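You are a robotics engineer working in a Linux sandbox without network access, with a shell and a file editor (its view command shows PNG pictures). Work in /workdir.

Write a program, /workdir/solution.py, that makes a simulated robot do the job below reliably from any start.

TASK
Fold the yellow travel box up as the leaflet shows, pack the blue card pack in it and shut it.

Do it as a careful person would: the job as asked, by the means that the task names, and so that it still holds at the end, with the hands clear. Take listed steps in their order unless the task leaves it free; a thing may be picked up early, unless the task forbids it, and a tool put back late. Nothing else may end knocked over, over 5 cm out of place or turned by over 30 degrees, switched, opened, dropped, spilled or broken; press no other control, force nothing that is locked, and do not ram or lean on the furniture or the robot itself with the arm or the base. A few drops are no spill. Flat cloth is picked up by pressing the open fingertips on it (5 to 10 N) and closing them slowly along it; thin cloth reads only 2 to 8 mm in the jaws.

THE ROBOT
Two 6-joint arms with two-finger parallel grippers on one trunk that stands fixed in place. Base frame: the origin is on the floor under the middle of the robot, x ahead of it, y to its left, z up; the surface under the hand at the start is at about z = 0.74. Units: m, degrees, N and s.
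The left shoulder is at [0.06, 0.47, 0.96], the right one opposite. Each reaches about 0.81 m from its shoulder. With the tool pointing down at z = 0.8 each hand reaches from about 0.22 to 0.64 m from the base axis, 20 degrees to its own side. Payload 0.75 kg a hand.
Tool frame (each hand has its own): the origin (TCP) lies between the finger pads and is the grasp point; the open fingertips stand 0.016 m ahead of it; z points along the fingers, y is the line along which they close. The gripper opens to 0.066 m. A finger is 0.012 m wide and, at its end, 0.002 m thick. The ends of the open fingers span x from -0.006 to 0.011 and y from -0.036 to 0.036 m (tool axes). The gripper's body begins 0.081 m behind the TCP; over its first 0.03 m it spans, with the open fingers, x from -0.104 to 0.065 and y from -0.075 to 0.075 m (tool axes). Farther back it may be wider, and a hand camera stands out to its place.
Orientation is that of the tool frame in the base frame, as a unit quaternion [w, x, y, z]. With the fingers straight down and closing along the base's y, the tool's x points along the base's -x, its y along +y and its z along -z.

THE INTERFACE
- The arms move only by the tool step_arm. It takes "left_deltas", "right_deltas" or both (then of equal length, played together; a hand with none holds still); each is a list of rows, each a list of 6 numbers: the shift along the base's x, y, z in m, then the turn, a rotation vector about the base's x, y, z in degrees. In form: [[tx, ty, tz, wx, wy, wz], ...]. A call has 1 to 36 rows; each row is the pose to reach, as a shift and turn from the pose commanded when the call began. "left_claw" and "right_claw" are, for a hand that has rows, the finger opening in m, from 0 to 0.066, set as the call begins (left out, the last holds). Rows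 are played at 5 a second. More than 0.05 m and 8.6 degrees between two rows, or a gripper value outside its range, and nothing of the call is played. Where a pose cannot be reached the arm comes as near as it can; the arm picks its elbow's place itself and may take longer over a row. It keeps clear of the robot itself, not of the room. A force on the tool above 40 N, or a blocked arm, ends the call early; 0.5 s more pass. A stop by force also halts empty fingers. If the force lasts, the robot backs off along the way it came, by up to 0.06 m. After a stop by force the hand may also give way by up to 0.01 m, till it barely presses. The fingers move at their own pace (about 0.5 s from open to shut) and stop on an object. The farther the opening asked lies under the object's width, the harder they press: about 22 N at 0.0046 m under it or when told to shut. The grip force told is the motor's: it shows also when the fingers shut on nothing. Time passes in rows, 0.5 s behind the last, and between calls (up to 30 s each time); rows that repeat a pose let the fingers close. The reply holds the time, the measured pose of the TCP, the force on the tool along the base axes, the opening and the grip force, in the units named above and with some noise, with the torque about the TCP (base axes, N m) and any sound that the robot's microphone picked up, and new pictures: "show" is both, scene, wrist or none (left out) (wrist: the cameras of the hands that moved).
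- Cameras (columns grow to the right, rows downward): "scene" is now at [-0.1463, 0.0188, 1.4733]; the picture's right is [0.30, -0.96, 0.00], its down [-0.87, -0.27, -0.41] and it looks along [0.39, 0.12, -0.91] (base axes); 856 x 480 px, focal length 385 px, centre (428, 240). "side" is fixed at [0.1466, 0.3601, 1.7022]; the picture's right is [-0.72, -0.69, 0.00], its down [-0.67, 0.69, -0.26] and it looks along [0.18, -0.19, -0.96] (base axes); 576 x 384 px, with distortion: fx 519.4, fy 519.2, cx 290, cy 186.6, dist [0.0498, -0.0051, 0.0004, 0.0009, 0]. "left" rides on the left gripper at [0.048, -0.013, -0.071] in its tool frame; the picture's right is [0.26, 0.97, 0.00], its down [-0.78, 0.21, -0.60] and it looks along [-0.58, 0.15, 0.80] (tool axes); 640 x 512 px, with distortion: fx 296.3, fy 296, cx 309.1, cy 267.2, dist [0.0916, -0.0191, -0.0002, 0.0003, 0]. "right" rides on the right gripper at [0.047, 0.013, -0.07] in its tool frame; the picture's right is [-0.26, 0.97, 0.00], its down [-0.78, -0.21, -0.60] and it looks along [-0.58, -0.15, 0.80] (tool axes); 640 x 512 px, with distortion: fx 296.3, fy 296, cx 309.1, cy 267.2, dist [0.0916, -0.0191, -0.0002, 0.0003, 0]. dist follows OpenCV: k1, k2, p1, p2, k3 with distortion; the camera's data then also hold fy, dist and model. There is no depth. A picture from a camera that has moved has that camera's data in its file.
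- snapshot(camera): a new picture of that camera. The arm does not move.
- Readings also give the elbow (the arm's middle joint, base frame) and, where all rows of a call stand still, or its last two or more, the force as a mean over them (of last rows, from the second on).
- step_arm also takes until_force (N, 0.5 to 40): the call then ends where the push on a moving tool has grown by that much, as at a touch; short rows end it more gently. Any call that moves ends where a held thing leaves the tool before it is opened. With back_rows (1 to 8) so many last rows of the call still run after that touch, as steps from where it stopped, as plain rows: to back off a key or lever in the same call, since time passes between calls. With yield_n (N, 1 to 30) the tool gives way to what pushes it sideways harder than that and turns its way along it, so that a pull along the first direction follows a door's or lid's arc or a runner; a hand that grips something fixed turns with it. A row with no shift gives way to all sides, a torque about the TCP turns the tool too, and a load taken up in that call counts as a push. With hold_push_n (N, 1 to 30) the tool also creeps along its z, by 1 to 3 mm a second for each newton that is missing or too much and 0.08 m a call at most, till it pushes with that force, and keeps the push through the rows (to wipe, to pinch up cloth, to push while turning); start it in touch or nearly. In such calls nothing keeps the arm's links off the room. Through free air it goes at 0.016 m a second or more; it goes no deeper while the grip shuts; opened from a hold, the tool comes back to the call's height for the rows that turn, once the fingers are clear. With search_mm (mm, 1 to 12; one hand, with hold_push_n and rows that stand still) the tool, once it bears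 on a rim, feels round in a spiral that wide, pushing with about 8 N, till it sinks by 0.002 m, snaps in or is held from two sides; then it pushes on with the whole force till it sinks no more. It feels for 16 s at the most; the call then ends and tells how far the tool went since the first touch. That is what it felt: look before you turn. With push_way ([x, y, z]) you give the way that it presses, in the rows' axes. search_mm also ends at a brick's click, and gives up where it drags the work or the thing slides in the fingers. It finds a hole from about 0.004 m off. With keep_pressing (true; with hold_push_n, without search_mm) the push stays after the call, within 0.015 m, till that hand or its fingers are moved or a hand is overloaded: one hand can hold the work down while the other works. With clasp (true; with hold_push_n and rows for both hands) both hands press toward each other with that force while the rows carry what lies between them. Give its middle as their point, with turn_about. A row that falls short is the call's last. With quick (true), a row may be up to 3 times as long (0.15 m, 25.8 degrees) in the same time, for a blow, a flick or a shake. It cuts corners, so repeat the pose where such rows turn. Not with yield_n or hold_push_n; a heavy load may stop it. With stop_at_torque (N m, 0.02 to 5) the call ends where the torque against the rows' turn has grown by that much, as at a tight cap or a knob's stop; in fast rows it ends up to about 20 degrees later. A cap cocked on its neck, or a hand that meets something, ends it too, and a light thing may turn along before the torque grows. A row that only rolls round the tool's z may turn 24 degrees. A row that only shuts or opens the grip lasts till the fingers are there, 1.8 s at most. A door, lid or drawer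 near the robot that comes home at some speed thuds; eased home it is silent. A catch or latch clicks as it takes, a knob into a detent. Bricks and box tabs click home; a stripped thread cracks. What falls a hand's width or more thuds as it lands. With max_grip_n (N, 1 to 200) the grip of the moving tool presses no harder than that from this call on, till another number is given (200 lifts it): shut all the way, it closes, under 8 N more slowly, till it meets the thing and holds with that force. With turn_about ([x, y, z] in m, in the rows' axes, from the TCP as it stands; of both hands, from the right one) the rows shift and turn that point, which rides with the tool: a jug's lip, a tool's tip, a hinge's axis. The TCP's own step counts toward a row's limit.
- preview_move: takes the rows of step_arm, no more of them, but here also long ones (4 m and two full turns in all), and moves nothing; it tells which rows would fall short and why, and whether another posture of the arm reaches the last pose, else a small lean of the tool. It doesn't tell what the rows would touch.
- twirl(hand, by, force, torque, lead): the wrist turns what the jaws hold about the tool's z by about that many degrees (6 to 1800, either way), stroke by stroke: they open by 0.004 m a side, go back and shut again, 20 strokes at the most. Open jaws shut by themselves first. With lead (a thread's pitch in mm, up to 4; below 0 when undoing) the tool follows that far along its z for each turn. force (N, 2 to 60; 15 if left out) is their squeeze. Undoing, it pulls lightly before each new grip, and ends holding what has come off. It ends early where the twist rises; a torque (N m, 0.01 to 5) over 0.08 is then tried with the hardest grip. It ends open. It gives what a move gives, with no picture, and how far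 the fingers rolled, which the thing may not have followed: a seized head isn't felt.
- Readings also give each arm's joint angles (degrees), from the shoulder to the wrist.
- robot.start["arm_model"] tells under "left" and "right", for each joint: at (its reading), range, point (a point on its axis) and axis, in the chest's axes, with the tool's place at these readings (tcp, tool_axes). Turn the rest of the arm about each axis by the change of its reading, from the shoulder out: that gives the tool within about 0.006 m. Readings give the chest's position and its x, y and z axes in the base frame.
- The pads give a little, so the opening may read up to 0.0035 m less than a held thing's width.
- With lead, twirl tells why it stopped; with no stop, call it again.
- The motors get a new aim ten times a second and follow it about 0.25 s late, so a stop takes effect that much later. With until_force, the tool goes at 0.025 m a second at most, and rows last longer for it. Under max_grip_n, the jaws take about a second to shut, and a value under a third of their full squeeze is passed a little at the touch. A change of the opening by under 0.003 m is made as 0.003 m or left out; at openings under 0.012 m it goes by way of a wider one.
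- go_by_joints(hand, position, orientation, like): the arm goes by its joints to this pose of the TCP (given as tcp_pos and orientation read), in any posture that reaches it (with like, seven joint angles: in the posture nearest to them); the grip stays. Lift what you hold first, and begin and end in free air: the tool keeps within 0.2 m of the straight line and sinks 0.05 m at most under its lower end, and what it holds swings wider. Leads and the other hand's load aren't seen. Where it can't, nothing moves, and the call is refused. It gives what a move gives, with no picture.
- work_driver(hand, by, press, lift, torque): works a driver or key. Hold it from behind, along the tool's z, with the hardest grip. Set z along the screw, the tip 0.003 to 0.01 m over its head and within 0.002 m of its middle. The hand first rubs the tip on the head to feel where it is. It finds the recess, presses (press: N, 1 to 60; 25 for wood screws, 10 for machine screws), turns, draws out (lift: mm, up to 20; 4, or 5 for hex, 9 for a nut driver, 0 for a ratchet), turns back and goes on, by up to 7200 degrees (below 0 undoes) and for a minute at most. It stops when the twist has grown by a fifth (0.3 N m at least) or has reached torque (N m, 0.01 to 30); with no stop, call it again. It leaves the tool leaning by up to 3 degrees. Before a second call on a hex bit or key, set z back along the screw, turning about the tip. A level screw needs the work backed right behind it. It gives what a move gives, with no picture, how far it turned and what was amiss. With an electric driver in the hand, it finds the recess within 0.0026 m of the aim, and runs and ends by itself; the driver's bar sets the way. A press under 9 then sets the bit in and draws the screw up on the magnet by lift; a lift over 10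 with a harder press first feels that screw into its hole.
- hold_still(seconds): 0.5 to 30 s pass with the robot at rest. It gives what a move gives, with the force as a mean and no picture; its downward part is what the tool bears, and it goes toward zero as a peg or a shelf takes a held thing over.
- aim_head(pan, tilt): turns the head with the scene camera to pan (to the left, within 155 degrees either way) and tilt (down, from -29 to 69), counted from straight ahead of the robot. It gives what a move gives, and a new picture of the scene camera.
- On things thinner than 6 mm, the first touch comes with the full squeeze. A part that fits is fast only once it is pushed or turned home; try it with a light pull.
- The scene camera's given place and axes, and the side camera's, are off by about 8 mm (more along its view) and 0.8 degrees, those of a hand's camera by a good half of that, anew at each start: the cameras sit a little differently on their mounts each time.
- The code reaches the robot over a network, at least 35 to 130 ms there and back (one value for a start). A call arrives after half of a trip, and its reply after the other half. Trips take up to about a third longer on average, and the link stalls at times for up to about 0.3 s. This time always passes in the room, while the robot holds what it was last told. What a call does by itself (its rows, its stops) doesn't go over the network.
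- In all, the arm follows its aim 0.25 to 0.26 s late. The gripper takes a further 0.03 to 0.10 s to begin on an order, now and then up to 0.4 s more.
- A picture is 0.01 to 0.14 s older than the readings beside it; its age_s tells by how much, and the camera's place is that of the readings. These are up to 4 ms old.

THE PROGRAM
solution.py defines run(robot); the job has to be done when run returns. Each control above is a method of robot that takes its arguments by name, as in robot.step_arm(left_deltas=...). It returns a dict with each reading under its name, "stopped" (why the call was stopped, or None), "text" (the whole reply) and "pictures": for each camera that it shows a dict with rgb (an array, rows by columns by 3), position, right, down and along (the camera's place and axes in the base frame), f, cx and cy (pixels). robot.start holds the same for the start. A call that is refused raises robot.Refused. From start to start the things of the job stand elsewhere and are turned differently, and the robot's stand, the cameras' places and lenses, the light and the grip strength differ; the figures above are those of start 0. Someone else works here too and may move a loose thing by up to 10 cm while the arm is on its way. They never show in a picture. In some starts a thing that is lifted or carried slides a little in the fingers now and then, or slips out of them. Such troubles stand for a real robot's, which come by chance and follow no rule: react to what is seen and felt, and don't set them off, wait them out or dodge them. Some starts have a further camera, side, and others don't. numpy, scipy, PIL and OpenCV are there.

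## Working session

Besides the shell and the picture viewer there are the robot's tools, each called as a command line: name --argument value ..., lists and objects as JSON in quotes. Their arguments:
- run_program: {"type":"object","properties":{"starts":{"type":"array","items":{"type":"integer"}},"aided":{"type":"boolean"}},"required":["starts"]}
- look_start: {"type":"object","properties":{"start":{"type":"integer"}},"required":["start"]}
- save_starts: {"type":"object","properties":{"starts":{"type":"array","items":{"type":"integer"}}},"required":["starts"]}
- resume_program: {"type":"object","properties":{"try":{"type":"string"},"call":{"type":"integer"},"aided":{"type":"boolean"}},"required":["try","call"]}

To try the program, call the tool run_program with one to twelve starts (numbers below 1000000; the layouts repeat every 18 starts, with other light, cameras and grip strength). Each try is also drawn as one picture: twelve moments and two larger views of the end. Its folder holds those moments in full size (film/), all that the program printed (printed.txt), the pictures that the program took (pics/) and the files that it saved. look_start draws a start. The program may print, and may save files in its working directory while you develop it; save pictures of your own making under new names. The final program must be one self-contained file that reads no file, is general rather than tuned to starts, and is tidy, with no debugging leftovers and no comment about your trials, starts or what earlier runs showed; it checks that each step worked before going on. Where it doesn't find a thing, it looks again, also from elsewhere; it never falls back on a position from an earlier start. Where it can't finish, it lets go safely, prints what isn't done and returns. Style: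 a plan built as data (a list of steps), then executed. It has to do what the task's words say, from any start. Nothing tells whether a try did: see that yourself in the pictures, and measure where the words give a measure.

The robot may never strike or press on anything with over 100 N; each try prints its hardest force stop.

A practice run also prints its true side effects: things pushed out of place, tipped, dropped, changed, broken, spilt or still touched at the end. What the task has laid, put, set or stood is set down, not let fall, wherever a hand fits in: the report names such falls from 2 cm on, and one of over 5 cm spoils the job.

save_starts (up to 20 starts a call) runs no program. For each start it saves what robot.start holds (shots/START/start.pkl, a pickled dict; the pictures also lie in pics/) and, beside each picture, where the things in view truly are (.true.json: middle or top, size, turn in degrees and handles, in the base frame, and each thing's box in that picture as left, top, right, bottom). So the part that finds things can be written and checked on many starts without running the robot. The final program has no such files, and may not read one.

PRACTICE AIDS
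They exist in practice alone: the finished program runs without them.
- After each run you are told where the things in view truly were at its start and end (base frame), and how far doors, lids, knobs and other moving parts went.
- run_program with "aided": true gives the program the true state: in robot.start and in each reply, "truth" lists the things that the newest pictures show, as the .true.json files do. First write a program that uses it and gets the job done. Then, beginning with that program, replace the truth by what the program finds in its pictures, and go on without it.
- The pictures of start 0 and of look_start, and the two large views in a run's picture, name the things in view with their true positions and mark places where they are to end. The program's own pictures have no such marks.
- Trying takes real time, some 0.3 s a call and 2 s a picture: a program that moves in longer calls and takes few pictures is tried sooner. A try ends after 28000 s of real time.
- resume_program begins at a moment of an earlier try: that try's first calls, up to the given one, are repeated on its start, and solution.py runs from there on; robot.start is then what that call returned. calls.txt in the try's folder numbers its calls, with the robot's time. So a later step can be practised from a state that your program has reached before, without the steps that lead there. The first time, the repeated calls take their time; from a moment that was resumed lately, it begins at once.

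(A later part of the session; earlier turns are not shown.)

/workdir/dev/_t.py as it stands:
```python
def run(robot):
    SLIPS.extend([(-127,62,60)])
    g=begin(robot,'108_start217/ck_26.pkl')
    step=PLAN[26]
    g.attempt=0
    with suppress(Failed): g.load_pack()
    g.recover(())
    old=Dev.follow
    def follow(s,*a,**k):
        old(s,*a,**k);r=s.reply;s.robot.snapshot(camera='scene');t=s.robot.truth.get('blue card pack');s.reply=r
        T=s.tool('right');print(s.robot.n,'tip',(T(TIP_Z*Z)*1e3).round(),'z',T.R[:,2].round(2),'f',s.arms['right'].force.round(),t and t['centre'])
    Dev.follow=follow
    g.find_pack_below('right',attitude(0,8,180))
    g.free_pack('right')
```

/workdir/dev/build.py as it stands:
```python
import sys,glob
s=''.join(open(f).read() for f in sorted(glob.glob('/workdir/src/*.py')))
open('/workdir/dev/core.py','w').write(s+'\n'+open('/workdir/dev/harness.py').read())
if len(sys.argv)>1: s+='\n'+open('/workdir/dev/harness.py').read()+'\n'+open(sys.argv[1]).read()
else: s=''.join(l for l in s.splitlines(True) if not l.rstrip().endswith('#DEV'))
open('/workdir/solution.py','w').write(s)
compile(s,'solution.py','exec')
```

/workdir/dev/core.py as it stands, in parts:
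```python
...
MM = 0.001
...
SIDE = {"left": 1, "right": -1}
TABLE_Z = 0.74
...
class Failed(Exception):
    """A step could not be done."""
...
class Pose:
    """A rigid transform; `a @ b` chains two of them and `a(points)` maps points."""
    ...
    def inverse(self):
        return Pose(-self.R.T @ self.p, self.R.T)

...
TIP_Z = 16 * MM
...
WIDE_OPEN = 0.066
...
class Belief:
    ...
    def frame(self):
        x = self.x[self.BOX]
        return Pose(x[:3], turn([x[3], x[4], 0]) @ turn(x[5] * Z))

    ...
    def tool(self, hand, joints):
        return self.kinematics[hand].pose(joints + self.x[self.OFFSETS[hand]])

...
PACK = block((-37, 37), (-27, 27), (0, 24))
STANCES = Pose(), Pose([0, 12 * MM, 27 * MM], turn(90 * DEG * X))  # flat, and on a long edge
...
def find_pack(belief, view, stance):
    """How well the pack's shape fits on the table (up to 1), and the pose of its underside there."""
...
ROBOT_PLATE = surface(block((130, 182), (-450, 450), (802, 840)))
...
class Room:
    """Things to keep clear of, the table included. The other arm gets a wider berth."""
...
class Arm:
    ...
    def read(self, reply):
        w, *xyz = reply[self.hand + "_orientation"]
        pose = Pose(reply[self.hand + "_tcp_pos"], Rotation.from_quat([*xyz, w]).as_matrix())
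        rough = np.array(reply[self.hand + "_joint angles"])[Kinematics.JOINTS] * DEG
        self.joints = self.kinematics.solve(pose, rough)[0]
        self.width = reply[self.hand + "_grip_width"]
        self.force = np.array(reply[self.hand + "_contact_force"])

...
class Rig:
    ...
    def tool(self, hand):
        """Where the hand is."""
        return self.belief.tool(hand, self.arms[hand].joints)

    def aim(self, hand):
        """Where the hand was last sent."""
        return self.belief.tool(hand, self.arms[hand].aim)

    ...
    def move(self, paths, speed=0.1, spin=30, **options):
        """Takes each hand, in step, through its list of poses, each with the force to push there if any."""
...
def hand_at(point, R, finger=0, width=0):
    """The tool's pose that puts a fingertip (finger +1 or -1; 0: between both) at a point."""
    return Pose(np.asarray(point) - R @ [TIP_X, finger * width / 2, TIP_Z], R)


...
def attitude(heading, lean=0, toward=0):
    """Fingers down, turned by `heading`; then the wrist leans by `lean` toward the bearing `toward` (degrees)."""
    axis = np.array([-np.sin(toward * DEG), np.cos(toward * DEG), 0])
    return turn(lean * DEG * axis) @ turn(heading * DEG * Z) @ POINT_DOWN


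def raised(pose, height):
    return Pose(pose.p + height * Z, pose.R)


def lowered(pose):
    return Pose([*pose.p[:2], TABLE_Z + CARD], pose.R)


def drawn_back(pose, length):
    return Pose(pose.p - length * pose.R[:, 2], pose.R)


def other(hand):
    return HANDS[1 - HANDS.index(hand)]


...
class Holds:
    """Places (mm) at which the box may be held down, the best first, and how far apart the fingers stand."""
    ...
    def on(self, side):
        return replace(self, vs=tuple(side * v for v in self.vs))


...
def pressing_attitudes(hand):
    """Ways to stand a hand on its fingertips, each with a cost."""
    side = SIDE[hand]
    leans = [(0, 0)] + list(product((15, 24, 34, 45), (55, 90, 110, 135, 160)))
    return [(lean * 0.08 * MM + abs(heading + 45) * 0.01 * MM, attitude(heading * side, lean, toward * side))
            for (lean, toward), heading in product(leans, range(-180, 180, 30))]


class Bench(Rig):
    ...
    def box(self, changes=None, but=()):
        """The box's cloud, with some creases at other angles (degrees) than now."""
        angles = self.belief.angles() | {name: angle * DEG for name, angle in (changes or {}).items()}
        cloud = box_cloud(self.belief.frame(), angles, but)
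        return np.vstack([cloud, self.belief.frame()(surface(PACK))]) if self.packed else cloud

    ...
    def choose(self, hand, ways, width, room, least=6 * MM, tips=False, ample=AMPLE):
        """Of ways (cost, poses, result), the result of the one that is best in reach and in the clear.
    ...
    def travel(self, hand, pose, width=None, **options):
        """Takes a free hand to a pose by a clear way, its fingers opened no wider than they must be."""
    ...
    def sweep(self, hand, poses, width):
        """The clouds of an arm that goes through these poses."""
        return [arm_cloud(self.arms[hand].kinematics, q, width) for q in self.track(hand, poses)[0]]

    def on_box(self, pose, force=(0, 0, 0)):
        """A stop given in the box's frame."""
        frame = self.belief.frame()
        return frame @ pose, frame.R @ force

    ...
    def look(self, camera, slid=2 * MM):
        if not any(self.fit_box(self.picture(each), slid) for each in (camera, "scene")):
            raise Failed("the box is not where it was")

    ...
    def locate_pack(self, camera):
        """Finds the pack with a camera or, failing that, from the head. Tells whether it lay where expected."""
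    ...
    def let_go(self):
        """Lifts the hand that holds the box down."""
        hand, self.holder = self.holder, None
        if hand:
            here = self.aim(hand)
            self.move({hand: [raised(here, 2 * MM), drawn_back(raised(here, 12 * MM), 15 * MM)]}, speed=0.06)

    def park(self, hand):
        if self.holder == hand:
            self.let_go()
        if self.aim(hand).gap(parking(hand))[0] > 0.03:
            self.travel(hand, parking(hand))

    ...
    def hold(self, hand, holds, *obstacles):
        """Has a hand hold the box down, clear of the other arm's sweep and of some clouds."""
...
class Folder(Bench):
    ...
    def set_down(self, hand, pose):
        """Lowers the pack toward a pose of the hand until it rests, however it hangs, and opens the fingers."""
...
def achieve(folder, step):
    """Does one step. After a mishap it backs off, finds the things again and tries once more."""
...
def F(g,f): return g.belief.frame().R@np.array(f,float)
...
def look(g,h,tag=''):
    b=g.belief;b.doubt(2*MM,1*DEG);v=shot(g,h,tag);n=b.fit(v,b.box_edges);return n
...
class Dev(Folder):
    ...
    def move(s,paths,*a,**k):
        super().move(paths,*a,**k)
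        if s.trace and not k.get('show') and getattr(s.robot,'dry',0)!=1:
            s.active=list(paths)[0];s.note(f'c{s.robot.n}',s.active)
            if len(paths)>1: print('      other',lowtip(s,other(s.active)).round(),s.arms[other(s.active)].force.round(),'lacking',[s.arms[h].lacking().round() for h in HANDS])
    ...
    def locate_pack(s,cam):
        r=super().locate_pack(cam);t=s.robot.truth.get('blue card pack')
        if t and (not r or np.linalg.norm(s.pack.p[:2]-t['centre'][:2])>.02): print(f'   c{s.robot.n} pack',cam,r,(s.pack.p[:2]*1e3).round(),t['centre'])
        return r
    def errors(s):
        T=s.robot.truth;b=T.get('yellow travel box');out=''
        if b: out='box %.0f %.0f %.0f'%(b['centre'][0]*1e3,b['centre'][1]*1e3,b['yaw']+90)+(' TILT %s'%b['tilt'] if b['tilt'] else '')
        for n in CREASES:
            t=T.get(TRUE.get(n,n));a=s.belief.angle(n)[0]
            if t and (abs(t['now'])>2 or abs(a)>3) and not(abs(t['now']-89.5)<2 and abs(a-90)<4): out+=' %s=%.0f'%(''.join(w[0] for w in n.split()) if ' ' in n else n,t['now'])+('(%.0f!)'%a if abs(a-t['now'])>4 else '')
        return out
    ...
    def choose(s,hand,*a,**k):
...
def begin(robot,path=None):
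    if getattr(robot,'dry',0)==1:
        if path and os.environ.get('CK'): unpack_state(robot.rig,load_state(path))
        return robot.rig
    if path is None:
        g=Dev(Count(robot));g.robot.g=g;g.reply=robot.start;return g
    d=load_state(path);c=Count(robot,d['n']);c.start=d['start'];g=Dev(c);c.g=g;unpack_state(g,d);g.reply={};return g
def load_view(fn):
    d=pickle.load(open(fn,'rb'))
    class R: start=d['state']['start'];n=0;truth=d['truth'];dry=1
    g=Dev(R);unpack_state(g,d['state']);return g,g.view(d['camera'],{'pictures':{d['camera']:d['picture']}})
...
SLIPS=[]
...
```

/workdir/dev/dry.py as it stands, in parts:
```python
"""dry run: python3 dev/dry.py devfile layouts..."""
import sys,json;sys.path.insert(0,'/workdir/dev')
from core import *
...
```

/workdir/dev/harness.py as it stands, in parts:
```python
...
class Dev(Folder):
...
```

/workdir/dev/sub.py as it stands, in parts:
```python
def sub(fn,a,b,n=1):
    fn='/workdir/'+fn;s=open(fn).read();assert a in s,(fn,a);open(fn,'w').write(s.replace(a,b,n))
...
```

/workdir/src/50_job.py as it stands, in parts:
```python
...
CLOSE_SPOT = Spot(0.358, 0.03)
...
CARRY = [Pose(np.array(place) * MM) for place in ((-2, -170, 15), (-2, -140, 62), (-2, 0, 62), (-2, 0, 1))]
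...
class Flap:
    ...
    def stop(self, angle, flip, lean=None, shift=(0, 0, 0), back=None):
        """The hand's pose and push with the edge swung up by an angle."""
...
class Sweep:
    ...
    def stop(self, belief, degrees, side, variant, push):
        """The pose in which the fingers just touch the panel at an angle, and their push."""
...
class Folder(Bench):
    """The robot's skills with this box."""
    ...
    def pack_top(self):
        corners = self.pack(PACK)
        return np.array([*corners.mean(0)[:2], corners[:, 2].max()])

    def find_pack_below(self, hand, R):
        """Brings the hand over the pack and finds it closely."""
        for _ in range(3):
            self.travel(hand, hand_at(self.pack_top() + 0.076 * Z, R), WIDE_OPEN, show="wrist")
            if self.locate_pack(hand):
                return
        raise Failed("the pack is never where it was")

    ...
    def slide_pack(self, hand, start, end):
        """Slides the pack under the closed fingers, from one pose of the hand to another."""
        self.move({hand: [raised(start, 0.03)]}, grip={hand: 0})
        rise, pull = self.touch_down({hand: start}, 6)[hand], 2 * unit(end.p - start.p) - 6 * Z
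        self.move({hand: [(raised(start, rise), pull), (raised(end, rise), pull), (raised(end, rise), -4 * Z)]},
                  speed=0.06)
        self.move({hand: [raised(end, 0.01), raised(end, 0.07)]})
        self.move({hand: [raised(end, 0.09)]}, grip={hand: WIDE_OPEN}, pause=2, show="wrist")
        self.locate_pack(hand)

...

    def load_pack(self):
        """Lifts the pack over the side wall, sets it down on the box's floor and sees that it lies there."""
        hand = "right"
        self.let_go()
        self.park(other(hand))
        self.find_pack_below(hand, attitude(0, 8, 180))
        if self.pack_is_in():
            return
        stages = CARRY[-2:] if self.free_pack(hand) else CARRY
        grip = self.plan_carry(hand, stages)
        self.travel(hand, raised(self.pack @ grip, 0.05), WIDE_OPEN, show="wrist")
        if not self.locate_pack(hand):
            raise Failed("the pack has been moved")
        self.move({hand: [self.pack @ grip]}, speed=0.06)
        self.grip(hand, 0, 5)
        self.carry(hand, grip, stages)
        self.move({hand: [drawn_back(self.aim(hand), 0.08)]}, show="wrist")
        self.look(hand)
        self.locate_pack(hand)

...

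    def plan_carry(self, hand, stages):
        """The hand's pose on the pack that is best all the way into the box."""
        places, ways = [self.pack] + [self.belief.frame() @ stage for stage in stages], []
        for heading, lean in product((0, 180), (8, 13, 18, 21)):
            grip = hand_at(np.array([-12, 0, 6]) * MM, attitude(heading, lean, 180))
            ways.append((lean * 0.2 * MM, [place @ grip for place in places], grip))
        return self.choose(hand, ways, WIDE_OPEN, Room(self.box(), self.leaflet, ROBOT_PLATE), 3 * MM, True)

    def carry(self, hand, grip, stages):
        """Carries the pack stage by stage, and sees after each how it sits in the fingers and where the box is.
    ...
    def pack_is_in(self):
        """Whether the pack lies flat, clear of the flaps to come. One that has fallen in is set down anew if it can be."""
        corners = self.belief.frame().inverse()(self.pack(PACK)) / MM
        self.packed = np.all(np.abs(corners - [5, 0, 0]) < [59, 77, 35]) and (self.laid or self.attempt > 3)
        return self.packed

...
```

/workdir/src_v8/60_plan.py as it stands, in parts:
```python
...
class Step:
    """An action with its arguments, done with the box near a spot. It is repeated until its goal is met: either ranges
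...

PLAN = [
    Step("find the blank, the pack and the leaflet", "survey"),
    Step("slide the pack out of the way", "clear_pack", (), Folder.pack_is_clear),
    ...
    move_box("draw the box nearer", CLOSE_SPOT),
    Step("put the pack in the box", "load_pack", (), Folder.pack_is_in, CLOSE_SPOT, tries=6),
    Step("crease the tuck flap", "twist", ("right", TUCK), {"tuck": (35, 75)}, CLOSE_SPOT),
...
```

resume_program --try "108_start217" --call 286 --aided true

```text
start 217: the program ran to its end; ended at 931 s after 64 calls; force stops 0; side effects: none; picture: runs/113_start217/film.png
truly, at the start (base frame, m): yellow travel box middle [0.344, 0.162, 0.741], turned -84.0 degrees; blue card pack middle [0.366, -0.159, 0.752], turned -93.0 degrees; yellow travel box inside top [0.348, 0.162, 0.742], turned -84.0 degrees; yellow travel box left back ear middle [0.41, 0.282, 0.741], turned to 0.0 degrees (shut 90.0, open 0.0); yellow travel box left lid wing middle [0.493, 0.277, 0.741], turned to 0.0 degrees (shut 90.0, open 0.0); yellow travel box left wall top middle [0.329, 0.301, 0.741], turned to 0.0 degrees (shut 90.0, open 0.0); yellow travel box left outer wall middle [0.332, 0.275, 0.741], turned to -0.0 degrees (shut 90.0, open 0.0); yellow travel box left inner wall middle [0.326, 0.326, 0.741], turned to 0.0 degrees (shut 90.0, open 0.0); yellow travel box back wall middle [0.423, 0.17, 0.741], turned to -0.0 degrees (shut 90.0, open 0.0); yellow travel box lid middle [0.501, 0.178, 0.741], turned to -0.0 degrees (shut 90.0, open 0.0); yellow travel box right front ear middle [0.278, 0.041, 0.741], turned to -0.0 degrees (shut 90.0, open 0.0); yellow travel box left front ear middle [0.254, 0.265, 0.741], turned to -0.0 degrees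 (shut 90.0, open 0.0); yellow travel box right inner wall middle [0.361, -0.003, 0.741], turned to 0.0 degrees (shut 90.0, open 0.0); yellow travel box right wall top middle [0.358, 0.022, 0.741], turned to 0.0 degrees (shut 90.0, open 0.0); yellow travel box right outer wall middle [0.355, 0.048, 0.741], turned to 0.0 degrees (shut 90.0, open 0.0); yellow travel box tuck flap middle [0.576, 0.185, 0.741], turned to -0.0 degrees (shut 90.0, open 0.0)
truly, at the end (base frame, m): yellow travel box middle [0.358, 0.025, 0.741], turned -91.0 degrees; blue card pack middle [0.269, -0.156, 0.752], turned -91.0 degrees; yellow travel box inside top [0.362, 0.025, 0.742], turned -91.0 degrees; yellow travel box right front ear middle [0.325, -0.063, 0.763], turned to 89.5 degrees (shut 90.0, open 0.0); yellow travel box right wall top middle [0.357, -0.064, 0.788], turned to 87.6 degrees (shut 90.0, open 0.0); yellow travel box right outer wall middle [0.357, -0.066, 0.765], turned to 89.4 degrees (shut 90.0, open 0.0); yellow travel box right inner wall middle [0.357, -0.061, 0.765], turned to 91.5 degrees (shut 90.0, open 0.0); yellow travel box right lid wing middle [0.436, -0.076, 0.841], turned to 0.1 degrees (shut 90.0, open 0.0); yellow travel box front wall middle [0.302, 0.026, 0.764], turned to 89.4 degrees (shut 90.0, open 0.0); yellow travel box lid middle [0.436, 0.024, 0.838], turned to -22.6 degrees (shut 90.0, open 0.0); yellow travel box back wall middle [0.414, 0.024, 0.765], turned to 89.4 degrees (shut 90.0, open 0.0); yellow travel box tuck flap middle [0.466, 0.023, 0.908], turned to 0.1 degrees (shut 90.0, open 0.0); yellow travel box left wall top middle [0.359, 0.114, 0.788], turned to 88.3 degrees (shut 90.0, open 0.0); yellow travel box left lid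 wing middle [0.434, 0.123, 0.843], turned to 16.4 degrees (shut 90.0, open 0.0); yellow travel box left inner wall middle [0.359, 0.112, 0.765], turned to 92.2 degrees (shut 90.0, open 0.0); yellow travel box left outer wall middle [0.359, 0.116, 0.765], turned to 89.5 degrees (shut 90.0, open 0.0)
truly, parts that move: yellow travel box left back ear turns from 90 (shut) to 0 (open) degrees: 0 at the start, 0 to 89.5 on the way, 89.5 at the end; yellow travel box left lid wing turns from 90 (shut) to 0 (open) degrees: 0 at the start, 0 to 16.4 on the way, 16.4 at the end; yellow travel box left wall top turns from 90 (shut) to 0 (open) degrees: 0 at the start, 0 to 88.3 on the way, 88.3 at the end; yellow travel box left outer wall turns from 90 (shut) to 0 (open) degrees: -0 at the start, -0 to 89.5 on the way, 89.5 at the end; yellow travel box left inner wall turns from 90 (shut) to 0 (open) degrees: 0 at the start, 0 to 92.2 on the way, 92.2 at the end; yellow travel box back wall turns from 90 (shut) to 0 (open) degrees: -0 at the start, -0 to 89.4 on the way, 89.4 at the end; yellow travel box lid turns from 90 (shut) to 0 (open) degrees: -0 at the start, -22.6 to -0 on the way, -22.6 at the end; yellow travel box right front ear turns from 90 (shut) to 0 (open) degrees: -0 at the start, -0 to 89.5 on the way, 89.5 at the end
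[0] SLIP r: tip [ -21. -127.   63.] f [-3. -2.  0.] w0  box 358 25 -1 t0 back=89 front=89 lfe=90 li=92 lo=90 lt=88 lid=-23 rbe=90 ri=92 ro=89 rt=88
   pack (array([  -8., -133.,   11.]), -1.0, 0)
   c304 pack scene False [ 362. -101.] [0.355, -0.104, 0.752]
   recovered: pack [   2. -130.   -1.] true (array([  -5., -133.,   11.]), -1.0, 0) box 358 25 -1 lid=-23 li=92 lw=16 ri=92
306 tip [ 365. -100.  839.] z [ 0.14 -0.   -0.99] f [-2. -3.  0.] [0.355, -0.104, 0.752]
308 tip [366. -99. 839.] z [ 0.14 -0.   -0.99] f [-2. -3.  1.] [0.355, -0.104, 0.752]
310 tip [361. -93. 794.] z [ 0.18  0.18 -0.97] f [1. 2. 0.] [0.287, -0.105, 0.752]
312 tip [361. -93. 794.] z [ 0.18  0.18 -0.97] f [1. 0. 1.] [0.269, -0.106, 0.752]
314 tip [363. -93. 772.] z [ 0.18  0.18 -0.97] f [0. 0. 2.] [0.269, -0.106, 0.752]
316 tip [360. -97. 761.] z [ 0.18  0.17 -0.97] f [0. 0. 2.] [0.269, -0.106, 0.752]
318 tip [360. -98. 757.] z [ 0.17  0.17 -0.97] f [1. 0. 2.] [0.269, -0.106, 0.752]
320 tip [359. -99. 752.] z [ 0.17  0.17 -0.97] f [-1.  0.  2.] [0.269, -0.106, 0.752]
322 tip [360. -99. 746.] z [ 0.18  0.17 -0.97] f [0. 1. 1.] [0.269, -0.106, 0.752]
324 tip [ 359. -100.  743.] z [ 0.17  0.16 -0.97] f [-3. -2.  8.] [0.269, -0.106, 0.752]
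326 tip [ 357. -145.  743.] z [ 0.18  0.19 -0.97] f [ 0.  2. -1.] [0.269, -0.106, 0.752]
328 tip [ 358. -148.  834.] z [ 0.18  0.18 -0.97] f [-1. -0. -3.] [0.269, -0.106, 0.752]
330 tip [ 357. -148.  854.] z [ 0.18  0.19 -0.97] f [ 0. -0. -3.] [0.269, -0.106, 0.752]
   c330 pack right False [ 273. -100.] [0.269, -0.106, 0.752]
332 tip [ 278. -102.  840.] z [ 0.14 -0.01 -0.99] f [-1. -2.  1.] [0.269, -0.106, 0.752]
334 tip [ 279. -101.  841.] z [ 0.14 -0.01 -0.99] f [-1. -2.  0.] [0.269, -0.106, 0.752]
336 tip [280. -98. 795.] z [ 0.  0. -1.] f [-1. -2.  1.] [0.269, -0.106, 0.752]
338 tip [281. -98. 795.] z [ 0.    0.01 -1.  ] f [-0. -0.  0.] [0.269, -0.106, 0.752]
340 tip [280. -99. 770.] z [-0.  0. -1.] f [-0.  0.  1.] [0.269, -0.106, 0.752]
342 tip [ 280. -101.  764.] z [-0.  0. -1.] f [-1. -2.  9.] [0.269, -0.106, 0.752]
344 tip [ 280. -151.  765.] z [ 0.  0. -1.] f [ 2.  3. -1.] [0.269, -0.156, 0.752]
346 tip [ 278. -152.  834.] z [-0. -0. -1.] f [-1. -0. -2.] [0.269, -0.156, 0.752]
348 tip [ 278. -151.  854.] z [-0.  0. -1.] f [-0. -0. -2.] [0.269, -0.156, 0.752]
   c348 pack right False [ 274. -152.] [0.269, -0.156, 0.752]
350 tip [ 279. -152.  842.] z [ 0.14  0.   -0.99] f [ 2.  3. -2.] [0.269, -0.156, 0.752]
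```

```bash
cd /workdir; cat > /tmp/ed.py <<'EOF'
import sys,re
sys.path.insert(0,'/workdir/dev')
from sub import *
s=open('src/50_job.py').read()
a=s.index('    def load_pack(self):');b=s.index('    def plan_carry(')
s=s[:a]+'''    def pack_place(self):
        """The middle of the pack's top in the box's frame (mm), and whether that lies within the walls."""
        u, v, w = self.belief.frame().inverse()(self.pack_top()) / MM
        return u, v, w, abs(u) < 56 and abs(v) < 87

    def pack_is_free(self):
        """Whether the pack lies flat, with room for the fingers beside it."""
        u, v, w, inside = self.pack_place()
        return w < 35 and (abs(v) < 22 if inside else abs(u) > 110 or abs(v) > 160)

    def free_pack(self):
        """Slides the pack away from a side wall, which also lays it flat. In the box, the other hand is a stop."""
        hand = "right" if self.pack_place()[1] < 0 else "left"
        self.park(other(hand))
        self.find_pack_below(hand, attitude(0, 8, 180))
        if self.pack_is_free():
            return
        (u, v, w, inside), ways = self.pack_place(), []
        goal = SIDE[hand] * (min(12, abs(v) - 30) if inside else max(185, abs(v) + 50))
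        for cost, R in pressing_attitudes(hand):
            start, end = (self.belief.frame() @ hand_at(np.array([u, each, w]) * MM, R) for each in (v, goal))
            if R[1, 2] * SIDE[hand] < -0.2:
                ways.append((cost, [raised(start, 0.03), start, end, raised(end, 0.09)], (start, end)))
        start, end = self.choose(hand, ways, 0, Room(self.box(), self.leaflet, ROBOT_PLATE), tips=True)
        if inside:
            self.hold(other(hand), Holds((0,), (-104, -110)).on(SIDE[hand]), self.sweep(hand, [start, end], 0))
        self.travel(hand, raised(start, 0.03), 0)
        self.slide_pack(hand, start, end)
        self.let_go()
        self.look(hand, 8 * MM)

    def load_pack(self):
        """Lifts the pack over the side wall, sets it down on the box's floor and sees that it lies there."""
        hand = "right"
        self.let_go()
        self.park(other(hand))
        self.find_pack_below(hand, attitude(0, 8, 180))
        if self.pack_is_in() or not self.pack_is_free():
            return
        stages = CARRY[-2:] if self.pack_place()[3] else CARRY
        grip = self.plan_carry(hand, stages)
        self.travel(hand, raised(self.pack @ grip, 0.05), WIDE_OPEN, show="wrist")
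        if not self.locate_pack(hand):
            raise Failed("the pack has been moved")
        self.move({hand: [self.pack @ grip]}, speed=0.06)
        self.grip(hand, 0, 5)
        self.carry(hand, grip, stages)
        self.move({hand: [drawn_back(self.aim(hand), 0.08)]}, show="wrist")
        self.look(hand)
        self.locate_pack(hand)

'''+s[b:]
open('src/50_job.py','w').write(s)
sub('src/50_job.py','''        self.move({hand: [(raised(start, rise), pull), (raised(end, rise), pull), (raised(end, rise), -4 * Z)]},
                  speed=0.06)
        self.move({hand: [raised(end, 0.01), raised(end, 0.07)]})
''','''        if rise < -12 * MM:
            raise Failed("the fingers have missed the pack")
        self.move({hand: [(raised(start, rise), pull), (raised(end, rise), pull), (raised(end, rise), -4 * Z)]},
                  speed=0.06)
        self.move({hand: [raised(end, 0.01), raised(end, 0.07)]})
''')
sub('src/60_plan.py','''PLAN = [
''','''FREE_PACK = Step("make room round the pack", "free_pack", (), Folder.pack_is_free, optional=True)
PLAN = [
''')
sub('src/60_plan.py','Folder.pack_is_in, CLOSE_SPOT, tries=6),','Folder.pack_is_in, CLOSE_SPOT, tries=7, needs=(FREE_PACK,)),')
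EOF
python3 /tmp/ed.py; INJ="slips=[(-127,62,60),(-80,62,60)]" dev/go.sh 108_start217/ck_26.pkl 27
```

```text
resume at call 286
```

resume_program --try "108_start217" --call 286 --aided true

```text
start 217: the program ran to its end; ended at 1051 s after 109 calls; force stops 0; side effects: none; picture: runs/114_start217/film.png
truly, at the start (base frame, m): yellow travel box middle [0.344, 0.162, 0.741], turned -84.0 degrees; blue card pack middle [0.366, -0.159, 0.752], turned -93.0 degrees; yellow travel box inside top [0.348, 0.162, 0.742], turned -84.0 degrees; yellow travel box left back ear middle [0.41, 0.282, 0.741], turned to 0.0 degrees (shut 90.0, open 0.0); yellow travel box left lid wing middle [0.493, 0.277, 0.741], turned to 0.0 degrees (shut 90.0, open 0.0); yellow travel box left wall top middle [0.329, 0.301, 0.741], turned to 0.0 degrees (shut 90.0, open 0.0); yellow travel box left outer wall middle [0.332, 0.275, 0.741], turned to -0.0 degrees (shut 90.0, open 0.0); yellow travel box left inner wall middle [0.326, 0.326, 0.741], turned to 0.0 degrees (shut 90.0, open 0.0); yellow travel box back wall middle [0.423, 0.17, 0.741], turned to -0.0 degrees (shut 90.0, open 0.0); yellow travel box lid middle [0.501, 0.178, 0.741], turned to -0.0 degrees (shut 90.0, open 0.0); yellow travel box right front ear middle [0.278, 0.041, 0.741], turned to -0.0 degrees (shut 90.0, open 0.0); yellow travel box left front ear middle [0.254, 0.265, 0.741], turned to -0.0 degrees (shut 90.0, open 0.0); yellow travel box right inner wall middle [0.361, -0.003, 0.741], turned to 0.0 degrees (shut 90.0, open 0.0); yellow travel box right wall top middle [0.358, 0.022, 0.741], turned to 0.0 degrees (shut 90.0, open 0.0); yellow travel box right outer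 wall middle [0.355, 0.048, 0.741], turned to 0.0 degrees (shut 90.0, open 0.0); yellow travel box tuck flap middle [0.576, 0.185, 0.741], turned to -0.0 degrees (shut 90.0, open 0.0)
truly, at the end (base frame, m): yellow travel box middle [0.349, 0.032, 0.741], turned -85.0 degrees; blue card pack middle [0.345, 0.022, 0.754], turned 95.0 degrees; yellow travel box inside top [0.353, 0.032, 0.742], turned -85.0 degrees; yellow travel box front wall middle [0.293, 0.027, 0.764], turned to 89.5 degrees (shut 90.0, open 0.0); yellow travel box right wall top middle [0.358, -0.056, 0.788], turned to 87.7 degrees (shut 90.0, open 0.0); yellow travel box lid middle [0.427, 0.039, 0.839], turned to -22.4 degrees (shut 90.0, open 0.0); yellow travel box left wall top middle [0.341, 0.12, 0.788], turned to 88.3 degrees (shut 90.0, open 0.0); yellow travel box right inner wall middle [0.357, -0.054, 0.765], turned to 91.4 degrees (shut 90.0, open 0.0); yellow travel box back wall middle [0.405, 0.037, 0.765], turned to 89.4 degrees (shut 90.0, open 0.0); yellow travel box right outer wall middle [0.358, -0.059, 0.765], turned to 89.4 degrees (shut 90.0, open 0.0); yellow travel box left front ear middle [0.309, 0.117, 0.763], turned to 89.5 degrees (shut 90.0, open 0.0); yellow travel box left inner wall middle [0.341, 0.118, 0.765], turned to 92.1 degrees (shut 90.0, open 0.0); yellow travel box left outer wall middle [0.341, 0.123, 0.765], turned to 89.5 degrees (shut 90.0, open 0.0); yellow travel box left back ear middle [0.373, 0.123, 0.763], turned to 89.5 degrees (shut 90.0, open 0.0); yellow travel box right lid wing middle [0.437, -0.06, 0.841], turned to 0.1 degrees (shut 90.0, open 0.0); yellow travel box left lid wing middle [0.414, 0.138, 0.843], turned to 16.4 degrees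 (shut 90.0, open 0.0)
truly, parts that move: yellow travel box left back ear turns from 90 (shut) to 0 (open) degrees: 0 at the start, 0 to 89.5 on the way, 89.5 at the end; yellow travel box left lid wing turns from 90 (shut) to 0 (open) degrees: 0 at the start, 0 to 16.4 on the way, 16.4 at the end; yellow travel box left wall top turns from 90 (shut) to 0 (open) degrees: 0 at the start, 0 to 88.3 on the way, 88.3 at the end; yellow travel box left outer wall turns from 90 (shut) to 0 (open) degrees: -0 at the start, -0 to 89.5 on the way, 89.5 at the end; yellow travel box left inner wall turns from 90 (shut) to 0 (open) degrees: 0 at the start, 0 to 92.2 on the way, 92.1 at the end; yellow travel box back wall turns from 90 (shut) to 0 (open) degrees: -0 at the start, -0 to 89.4 on the way, 89.4 at the end; yellow travel box lid turns from 90 (shut) to 0 (open) degrees: -0 at the start, -22.6 to -0 on the way, -22.4 at the end; yellow travel box right front ear turns from 90 (shut) to 0 (open) degrees: -0 at the start, -0 to 89.5 on the way, 89.5 at the end
[0] SLIP r: tip [ -21. -127.   63.] f [-3. -3.  1.] w0  box 358 25 -1 t0 back=89 front=89 lfe=90 li=92 lo=90 lt=88 lid=-23 rbe=90 ri=92 ro=89 rt=88
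   pack (array([  -8., -132.,   11.]), -1.0, 0)
Trying to put the pack in the box: the pack has slid in the fingers.
   c304 pack scene False [ 363. -101.] [0.355, -0.103, 0.752]
   recovered: pack [   2. -130.   -1.] true (array([  -5., -132.,   11.]), -1.0, 0) box 358 25 -1 lid=-23 li=92 lw=16 ri=92
Trying to make room round the pack: the fingers have missed the pack.
   c319 pack scene False [ 278. -103.] [0.269, -0.105, 0.752]
   recovered: pack [ -83. -133.   -1.] true (array([ -92., -135.,   11.]), -1.0, 0) box 358 25 -1 lid=-23 li=92 lw=16 ri=92
   c329 pack right False [ 274. -150.] [0.268, -0.156, 0.752]
[1] SLIP r: tip [-17. -82.  68.] f [-2. -4. -0.] w0  box 358 25 -1 t0 lbe=90 rfe=90
   pack (array([ -8., -73.,  28.]), 5.0, 90)
   c341 fit right 106 0.53 
Trying to put the pack in the box: the pack has slid in the fingers.
   c347 pack scene False [375. -29.] [0.354, -0.043, 0.769]
   recovered: pack [ 14. -59.  26.] true (array([ -7., -72.,  28.]), 5.0, 90) box 358 25 -1 lid=-23 li=92 lw=16 ri=92
   c359 pack right False [351. -10.] [0.349, -0.013, 0.754]
#26 c286 put the pack in the box x3: box 349 32 5 lid=-22 li=92 lw=16
END box [0.349, 0.032, 0.741] 5 t0 back=89 front=90 lbe=90 lfe=90 li=92 lo=90 lt=88 lw=16 lid=-22 ri=91 ro=89 rt=88
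```

```bash
cd /workdir; cat > dev/t_slips.py <<'EOF'
def unload(g):
    hand='right';g.packed=False;g.attempt=0
    achieve(g,FREE_PACK)
    g.find_pack_below(hand,attitude(0,8,180));grip=g.plan_carry(hand,CARRY)
    g.travel(hand,raised(g.pack@grip,.05),WIDE_OPEN,show='wrist');g.locate_pack(hand);g.move({hand:[g.pack@grip]},speed=.06);g.grip(hand,0,5)
    g.move({hand:[raised(g.aim(hand),.015)]+[g.on_box(p@grip) for p in (CARRY[2],CARRY[1],Pose([0,-.24,.02]))]})
    g.set_down(hand,lowered(g.belief.frame()@Pose([0,-.24,0]))@grip);g.move({hand:[drawn_back(g.aim(hand),.08)]},show='wrist');g.locate_pack(hand)
def run(robot):
    g=begin(robot,CK)
    for k,case in enumerate(CASES):
        SLIPS[:]=[case];print('=== case',case,'c',g.robot.n)
        achieve(g,PLAN[26])
        g.robot.snapshot(camera='right');t=g.robot.truth.get('blue card pack');F=g.belief.frame().inverse()
        print('  done x%d'%(g.attempt+1),'laid',g.laid,t and ((F(t['centre'])*1e3).round(),t['yaw']+90,t['tilt']),g.errors())
        if k<len(CASES)-1: unload(g)
EOF
{ echo "CK='108_start217/ck_26.pkl';CASES=[(-92,62,60),(-86,62,60),(-65,62,60),(-50,62,60),(-20,62,60),(-110,62,54),(-100,62,60)]"; cat dev/t_slips.py; } > dev/_t.py; python3 dev/build.py dev/_t.py
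```

```text
(no output)
```

resume_program --try "108_start217" --call 286 --aided true

```text
start 217: the program ran to its end; ended at 1696 s after 457 calls; force stops 0; side effects: travel cards was dropped, not set down; blue card pack was let fall 5 cm into its place; picture: runs/115_start217/film.png
truly, at the start (base frame, m): yellow travel box middle [0.344, 0.162, 0.741], turned -84.0 degrees; blue card pack middle [0.366, -0.159, 0.752], turned -93.0 degrees; yellow travel box inside top [0.348, 0.162, 0.742], turned -84.0 degrees; yellow travel box left back ear middle [0.41, 0.282, 0.741], turned to 0.0 degrees (shut 90.0, open 0.0); yellow travel box left lid wing middle [0.493, 0.277, 0.741], turned to 0.0 degrees (shut 90.0, open 0.0); yellow travel box left wall top middle [0.329, 0.301, 0.741], turned to 0.0 degrees (shut 90.0, open 0.0); yellow travel box left outer wall middle [0.332, 0.275, 0.741], turned to -0.0 degrees (shut 90.0, open 0.0); yellow travel box left inner wall middle [0.326, 0.326, 0.741], turned to 0.0 degrees (shut 90.0, open 0.0); yellow travel box back wall middle [0.423, 0.17, 0.741], turned to -0.0 degrees (shut 90.0, open 0.0); yellow travel box lid middle [0.501, 0.178, 0.741], turned to -0.0 degrees (shut 90.0, open 0.0); yellow travel box right front ear middle [0.278, 0.041, 0.741], turned to -0.0 degrees (shut 90.0, open 0.0); yellow travel box left front ear middle [0.254, 0.265, 0.741], turned to -0.0 degrees (shut 90.0, open 0.0); yellow travel box right inner wall middle [0.361, -0.003, 0.741], turned to 0.0 degrees (shut 90.0, open 0.0); yellow travel box right wall top middle [0.358, 0.022, 0.741], turned to 0.0 degrees (shut 90.0, open 0.0); yellow travel box right outer wall middle [0.355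, 0.048, 0.741], turned to 0.0 degrees (shut 90.0, open 0.0); yellow travel box tuck flap middle [0.576, 0.185, 0.741], turned to -0.0 degrees (shut 90.0, open 0.0)
truly, at the end (base frame, m): yellow travel box middle [0.359, 0.02, 0.741], turned -88.0 degrees; blue card pack middle [0.356, 0.017, 0.754], turned 91.0 degrees; yellow travel box inside top [0.363, 0.021, 0.742], turned -88.0 degrees; yellow travel box front wall middle [0.302, 0.019, 0.764], turned to 89.6 degrees (shut 90.0, open 0.0); yellow travel box right wall top middle [0.361, -0.068, 0.788], turned to 87.7 degrees (shut 90.0, open 0.0); yellow travel box lid middle [0.436, 0.023, 0.839], turned to -22.4 degrees (shut 90.0, open 0.0); yellow travel box left wall top middle [0.356, 0.109, 0.788], turned to 88.1 degrees (shut 90.0, open 0.0); yellow travel box right inner wall middle [0.361, -0.065, 0.765], turned to 91.4 degrees (shut 90.0, open 0.0); yellow travel box back wall middle [0.415, 0.022, 0.765], turned to 89.5 degrees (shut 90.0, open 0.0); yellow travel box right outer wall middle [0.361, -0.071, 0.765], turned to 89.4 degrees (shut 90.0, open 0.0); yellow travel box left inner wall middle [0.356, 0.107, 0.765], turned to 91.6 degrees (shut 90.0, open 0.0); yellow travel box left outer wall middle [0.356, 0.111, 0.765], turned to 89.4 degrees (shut 90.0, open 0.0); yellow travel box left back ear middle [0.388, 0.11, 0.763], turned to 89.5 degrees (shut 90.0, open 0.0); yellow travel box right lid wing middle [0.44, -0.077, 0.841], turned to 0.1 degrees (shut 90.0, open 0.0); yellow travel box left lid wing middle [0.43, 0.122, 0.843], turned to 16.5 degrees (shut 90.0, open 0.0); yellow travel box tuck flap middle [0.466, 0.023, 0.908], turned to 0.0 degrees (shut 90.0, open 0.0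)
truly, parts that move: yellow travel box left back ear turns from 90 (shut) to 0 (open) degrees: 0 at the start, 0 to 89.5 on the way, 89.5 at the end; yellow travel box left lid wing turns from 90 (shut) to 0 (open) degrees: 0 at the start, 0 to 16.5 on the way, 16.5 at the end; yellow travel box left wall top turns from 90 (shut) to 0 (open) degrees: 0 at the start, 0 to 88.3 on the way, 88.1 at the end; yellow travel box left outer wall turns from 90 (shut) to 0 (open) degrees: -0 at the start, -0 to 90.6 on the way, 89.4 at the end; yellow travel box left inner wall turns from 90 (shut) to 0 (open) degrees: 0 at the start, 0 to 92.2 on the way, 91.6 at the end; yellow travel box back wall turns from 90 (shut) to 0 (open) degrees: -0 at the start, -0 to 89.5 on the way, 89.5 at the end; yellow travel box lid turns from 90 (shut) to 0 (open) degrees: -0 at the start, -22.6 to -0 on the way, -22.4 at the end; yellow travel box right front ear turns from 90 (shut) to 0 (open) degrees: -0 at the start, -0 to 90 on the way, 89.5 at the end
58 21 2 lid=-22 li=92 lw=16 ri=92
   c481 pack right False [ 372. -220.] [0.366, -0.224, 0.752]
=== case (-50, 62, 60) c 481
[3] SLIP r: tip [-18. -49.  64.] f [-0. -0.  0.] w0  box 357 14 3 t0 lbe=90 lo=89
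   pack (array([ -6., -57.,  13.]), 183.0, 180)
Trying to put the pack in the box: the pack has slid in the fingers.
   c497 pack scene False [375. -35.] [0.36, -0.038, 0.754]
   recovered: pack [ 10. -54.  -1.] true (array([ -5., -56.,  13.]), 183.0, 180) box 357 14 3 lid=-22 li=92 lw=16 ri=92
   c509 pack right False [363.   6.] [0.359, -0.005, 0.754]
   c529 fit left 31 0.41 
   c552 pack right False [369.  19.] [0.361, 0.016, 0.754]
  done x2 laid True (array([-6., -8., 13.]), 180.0, 180) box 358 28 0 lid=-22 li=92
   c583 pack right False [ 361. -212.] [0.355, -0.216, 0.752]
=== case (-20, 62, 60) c 583
[4] SLIP r: tip [-18. -23.  62.] f [-2. -5.  1.] w0  box 357 26 0 t0 back=90 ri=91
   pack (array([ -6., -28.,  13.]), 181.0, 180)
Trying to put the pack in the box: the pack has slid in the fingers.
   recovered: pack [ 10. -23.  -1.] true (array([ -4., -27.,  13.]), 181.0, 180) box 357 26 0 lid=-22 li=92 lw=16
  done x2 laid True (array([ -8., -10.,  13.]), 180.0, 180) box 358 25 0 lid=-22 li=92 lw=16
=== case (-110, 62, 54) c 631
[5] SLIP r: tip [ -20. -113.   62.] f [-3. -3.  1.] w0  box 358 24 0 t0 
   pack (array([  -7., -139.,   26.]), 1.0, 90)
Trying to put the pack in the box: the pack has slid in the fingers.
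   c647 pack scene False [366. -97.] [0.358, -0.11, 0.767]
   recovered: pack [   3. -125.   26.] true (array([  -5., -138.,   26.]), 1.0, 90) box 358 24 0 lid=-22 li=92 lw=16
   c648 pack right True [367. -90.] [0.358, -0.11, 0.767]
   c656 pack right False [ 361. -130.] [0.356, -0.136, 0.752]
  done x2 laid True (array([-6., -6., 13.]), 1.0, 0) box 358 25 0 lid=-22 li=92 lw=16
   c689 pack right False [ 365. -216.] [0.359, -0.22, 0.752]
=== case (-100, 62, 60) c 689
[6] SLIP r: tip [ -22. -102.   63.] f [-1. -2.  1.] w0  box 357 19 2 t0 
   pack (array([ -10., -117.,   26.]), 2.0, 90)
Trying to put the pack in the box: the pack has slid in the fingers.
   c705 pack scene False [365. -79.] [0.357, -0.092, 0.767]
   recovered: pack [   0. -102.   26.] true (array([  -8., -115.,   26.]), 2.0, 90) box 357 19 2 lid=-22 li=92 lw=16
   c706 pack right True [365. -72.] [0.357, -0.092, 0.767]
   c714 pack right False [ 362. -115.] [0.356, -0.12, 0.752]
  done x2 laid True (array([-6., -7., 13.]), 181.0, 180) box 359 20 2 lid=-22 li=92 lw=16
```

```bash
cd /workdir; cut -c1-150 runs/115_start217/printed.txt | head -40; cat > /tmp/t.py <<'EOF'
import sys;sys.path.insert(0,'/workdir/dev')
from core import *
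for n in ('647','648','705','706'):
  g,v=load_view(glob.glob(f'/workdir/runs/115_start217/views/{n}*')[0])
  for s in STANCES:
    q,p=find_pack(g.belief,v,s);print(n,round(q,2),(p(PACK).mean(0)*1e3).round())
EOF
python3 /tmp/t.py
```

```text
=== case (-92, 62, 60) c 286
[0] SLIP r: tip [-20. -92.  64.] f [-2. -0. -0.] w54  box 359 31 -1 t0 back=89 front=89 lfe=90 li=92 lo=90 lt=88 lid=-23 rbe=90 ri=92 ro=89 rt=88
   pack (array([ -6., -95.,  59.]), -2.0, 11)
   c300 fit right 55 0.31 LOST
Trying to put the pack in the box: the box is not where it was.
   c313 fit scene 90 0.27 LOST
   recovered: pack [   6. -233.   -1.] true (array([  -1., -235.,   11.]), -2.0, 0) box 359 115 -1 lid=-23 li=92 lw=16 ri=92
Trying to make room round the pack: the fingers have missed the pack.
   c339 pack scene False [ 280. -117.] [0.272, -0.118, 0.752]
   recovered: pack [ -81. -148.   -1.] true (array([ -89., -149.,   11.]), -2.0, 0) box 356 28 0 lid=-23 li=92 lw=16 ri=92
   c349 pack right False [ 277. -159.] [0.272, -0.165, 0.752]
  done x3 laid True (array([-7., -5., 13.]), 1.0, 0) box 358 31 0 lid=-23 li=92 lw=16 ri=92
   c381 pack right False [ 363. -212.] [0.357, -0.216, 0.752]
=== case (-86, 62, 60) c 381
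[1] SLIP r: tip [-23. -83.  62.] f [-1. -2. -1.] w55  box 357 24 1 t0 front=90 lw=16 lid=-22
   pack (array([-10., -88.,  60.]), 1.0, 11)
Trying to put the pack in the box: the pack has slid in the fingers.
   recovered: pack [ 6. -5. -1.] true (array([-7., -8., 13.]), 2.0, 0) box 357 25 1 lid=-22 li=92 lw=16 ri=92
  done x1 laid True (array([-7., -8., 13.]), 2.0, 0) box 357 25 1 lid=-22 li=92 lw=16 ri=92
   c420 pack right False [ 369. -218.] [0.363, -0.222, 0.752]
=== case (-65, 62, 60) c 420
[2] SLIP r: tip [-20. -67.  63.] f [-1. -3. -1.] w0  box 357 21 2 t0 
   pack (array([ -7., -53.,  28.]), 169.0, 90)
Trying to put the pack in the box: the pack has slid in the fingers.
   c436 pack scene False [380. -12.] [0.358, -0.027, 0.769]
   recovered: pack [ 17. -38.  26.] true (array([ -6., -52.,  28.]), 169.0, 90) box 357 21 2 lid=-22 li=92 lw=16 ri=92
   c448 pack right False [360.  18.] [0.356, 0.013, 0.754]
  done x2 laid True (array([-8., -6., 13.]), 182.0, 180) box 358 21 2 lid=-22 li=92 lw=16 ri=92
   c481 pack right False [ 372. -220.] [0.366, -0.224, 0.752]
=== case (-50, 62, 60) c 481
[3] SLIP r: tip [-18. -49.  64.] f [-0. -0.  0.] w0  box 357 14 3 t0 lbe=90 lo=89
   pack (array([ -6., -57.,  13.]), 183.0, 180)
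Trying to put the pack in the box: the pack has slid in the fingers.
   c497 pack scene False [375. -35.] [0.36, -0.038, 0.754]
   recovered: pack [ 10. -54.  -1.] true (array([ -5., -56.,  13.]), 183.0, 180) box 357 14 3 lid=-22 li=92 lw=16 ri=92
   c509 pack right False [363.   6.] [0.359, -0.005, 0.754]
   c529 fit left 31 0.41 
   c552 pack right False [369.  19.] [0.361, 0.016, 0.754]
  done x2 laid True (array([-6., -8., 13.]), 180.0, 180) box 358 28 0 lid=-22 li=92
   c583 pack right False [ 361. -212.] [0.355, -0.216, 0.752]
647 0.23 [ 383. -110.  752.]
647 0.91 [ 366. -109.  767.]
648 0.24 [ 376. -105.  752.]
648 0.92 [ 367. -102.  767.]
705 0.27 [383. -92. 752.]
705 0.93 [366. -91. 767.]
706 0.28 [375. -89. 752.]
706 0.92 [365. -84. 767.]
```

```bash
cd /workdir; grep -n "Dev.recover=recovering" dev/*.py | grep -v "core.py\|_go\|_t.py"; ls dev/*.py | tr '\n' ' '; ls runs/115_start217 | head -20
```

```text
dev/harness.py:225:Dev.recover=recovering
dev/_go.py dev/_t.py dev/build.py dev/core.py dev/dry.py dev/e1.py dev/e2.py dev/e3.py dev/e4.py dev/e5.py dev/e6.py dev/e7.py dev/e8.py dev/errfit.py dev/f1.py dev/f2.py dev/f3.py dev/f4.py dev/f5.py dev/f6.py dev/f7.py dev/fingfit.py dev/flatfit.py dev/fric.py dev/fric2.py dev/full.py dev/fv.py dev/harness.py dev/kin.py dev/lib0.py dev/lid.py dev/mc.py dev/mc2.py dev/miss.py dev/opt.py dev/opt3.py dev/ortho.py dev/packs.py dev/playfit.py dev/plot.py dev/reg.py dev/replay.py dev/rub.py dev/s1.py dev/s2.py dev/s3.py dev/scan.py dev/scan2.py dev/scan3.py dev/shares.py dev/stiff.py dev/sub.py dev/t1.py dev/t2.py dev/t3.py dev/t4.py dev/t5.py dev/t6.py dev/t7.py dev/t8.py dev/t9.py dev/t_slip.py dev/t_slips.py dev/upto.py dev/v1.py dev/vt.py dev/vw.py dev/w1.py dev/w2.py dev/w3.py dev/w4.py dev/w5.py dev/wrap.py calls.txt
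film
film.png
pics
printed.txt
sheet.png
solution.py
views
```

```bash
cd /workdir; cat >> dev/harness.py <<'EOF'
_set_down=Dev.set_down
def setting(s,hand,pose):
    log=[];old=Dev.move
    def mv(s,*a,**k):
        old(s,*a,**k);log.append('%.0f/%+.1f'%((s.tool(hand)(TIP_Z*Z)[2]-TABLE_Z)*1e3,(s.tool(hand).p[2]-s.aim(hand).p[2])*1e3))
    Dev.move=mv
    try: _set_down(s,hand,pose)
    finally: Dev.move=old
    print('   set down',' '.join(log))
Dev.set_down=setting
EOF
{ echo "CK='108_start217/ck_26.pkl';CASES=[(500,62,60),(-20,62,60),(500,62,60)]"; cat dev/t_slips.py; } > dev/_t.py; python3 dev/build.py dev/_t.py
```

```text
(no output)
```

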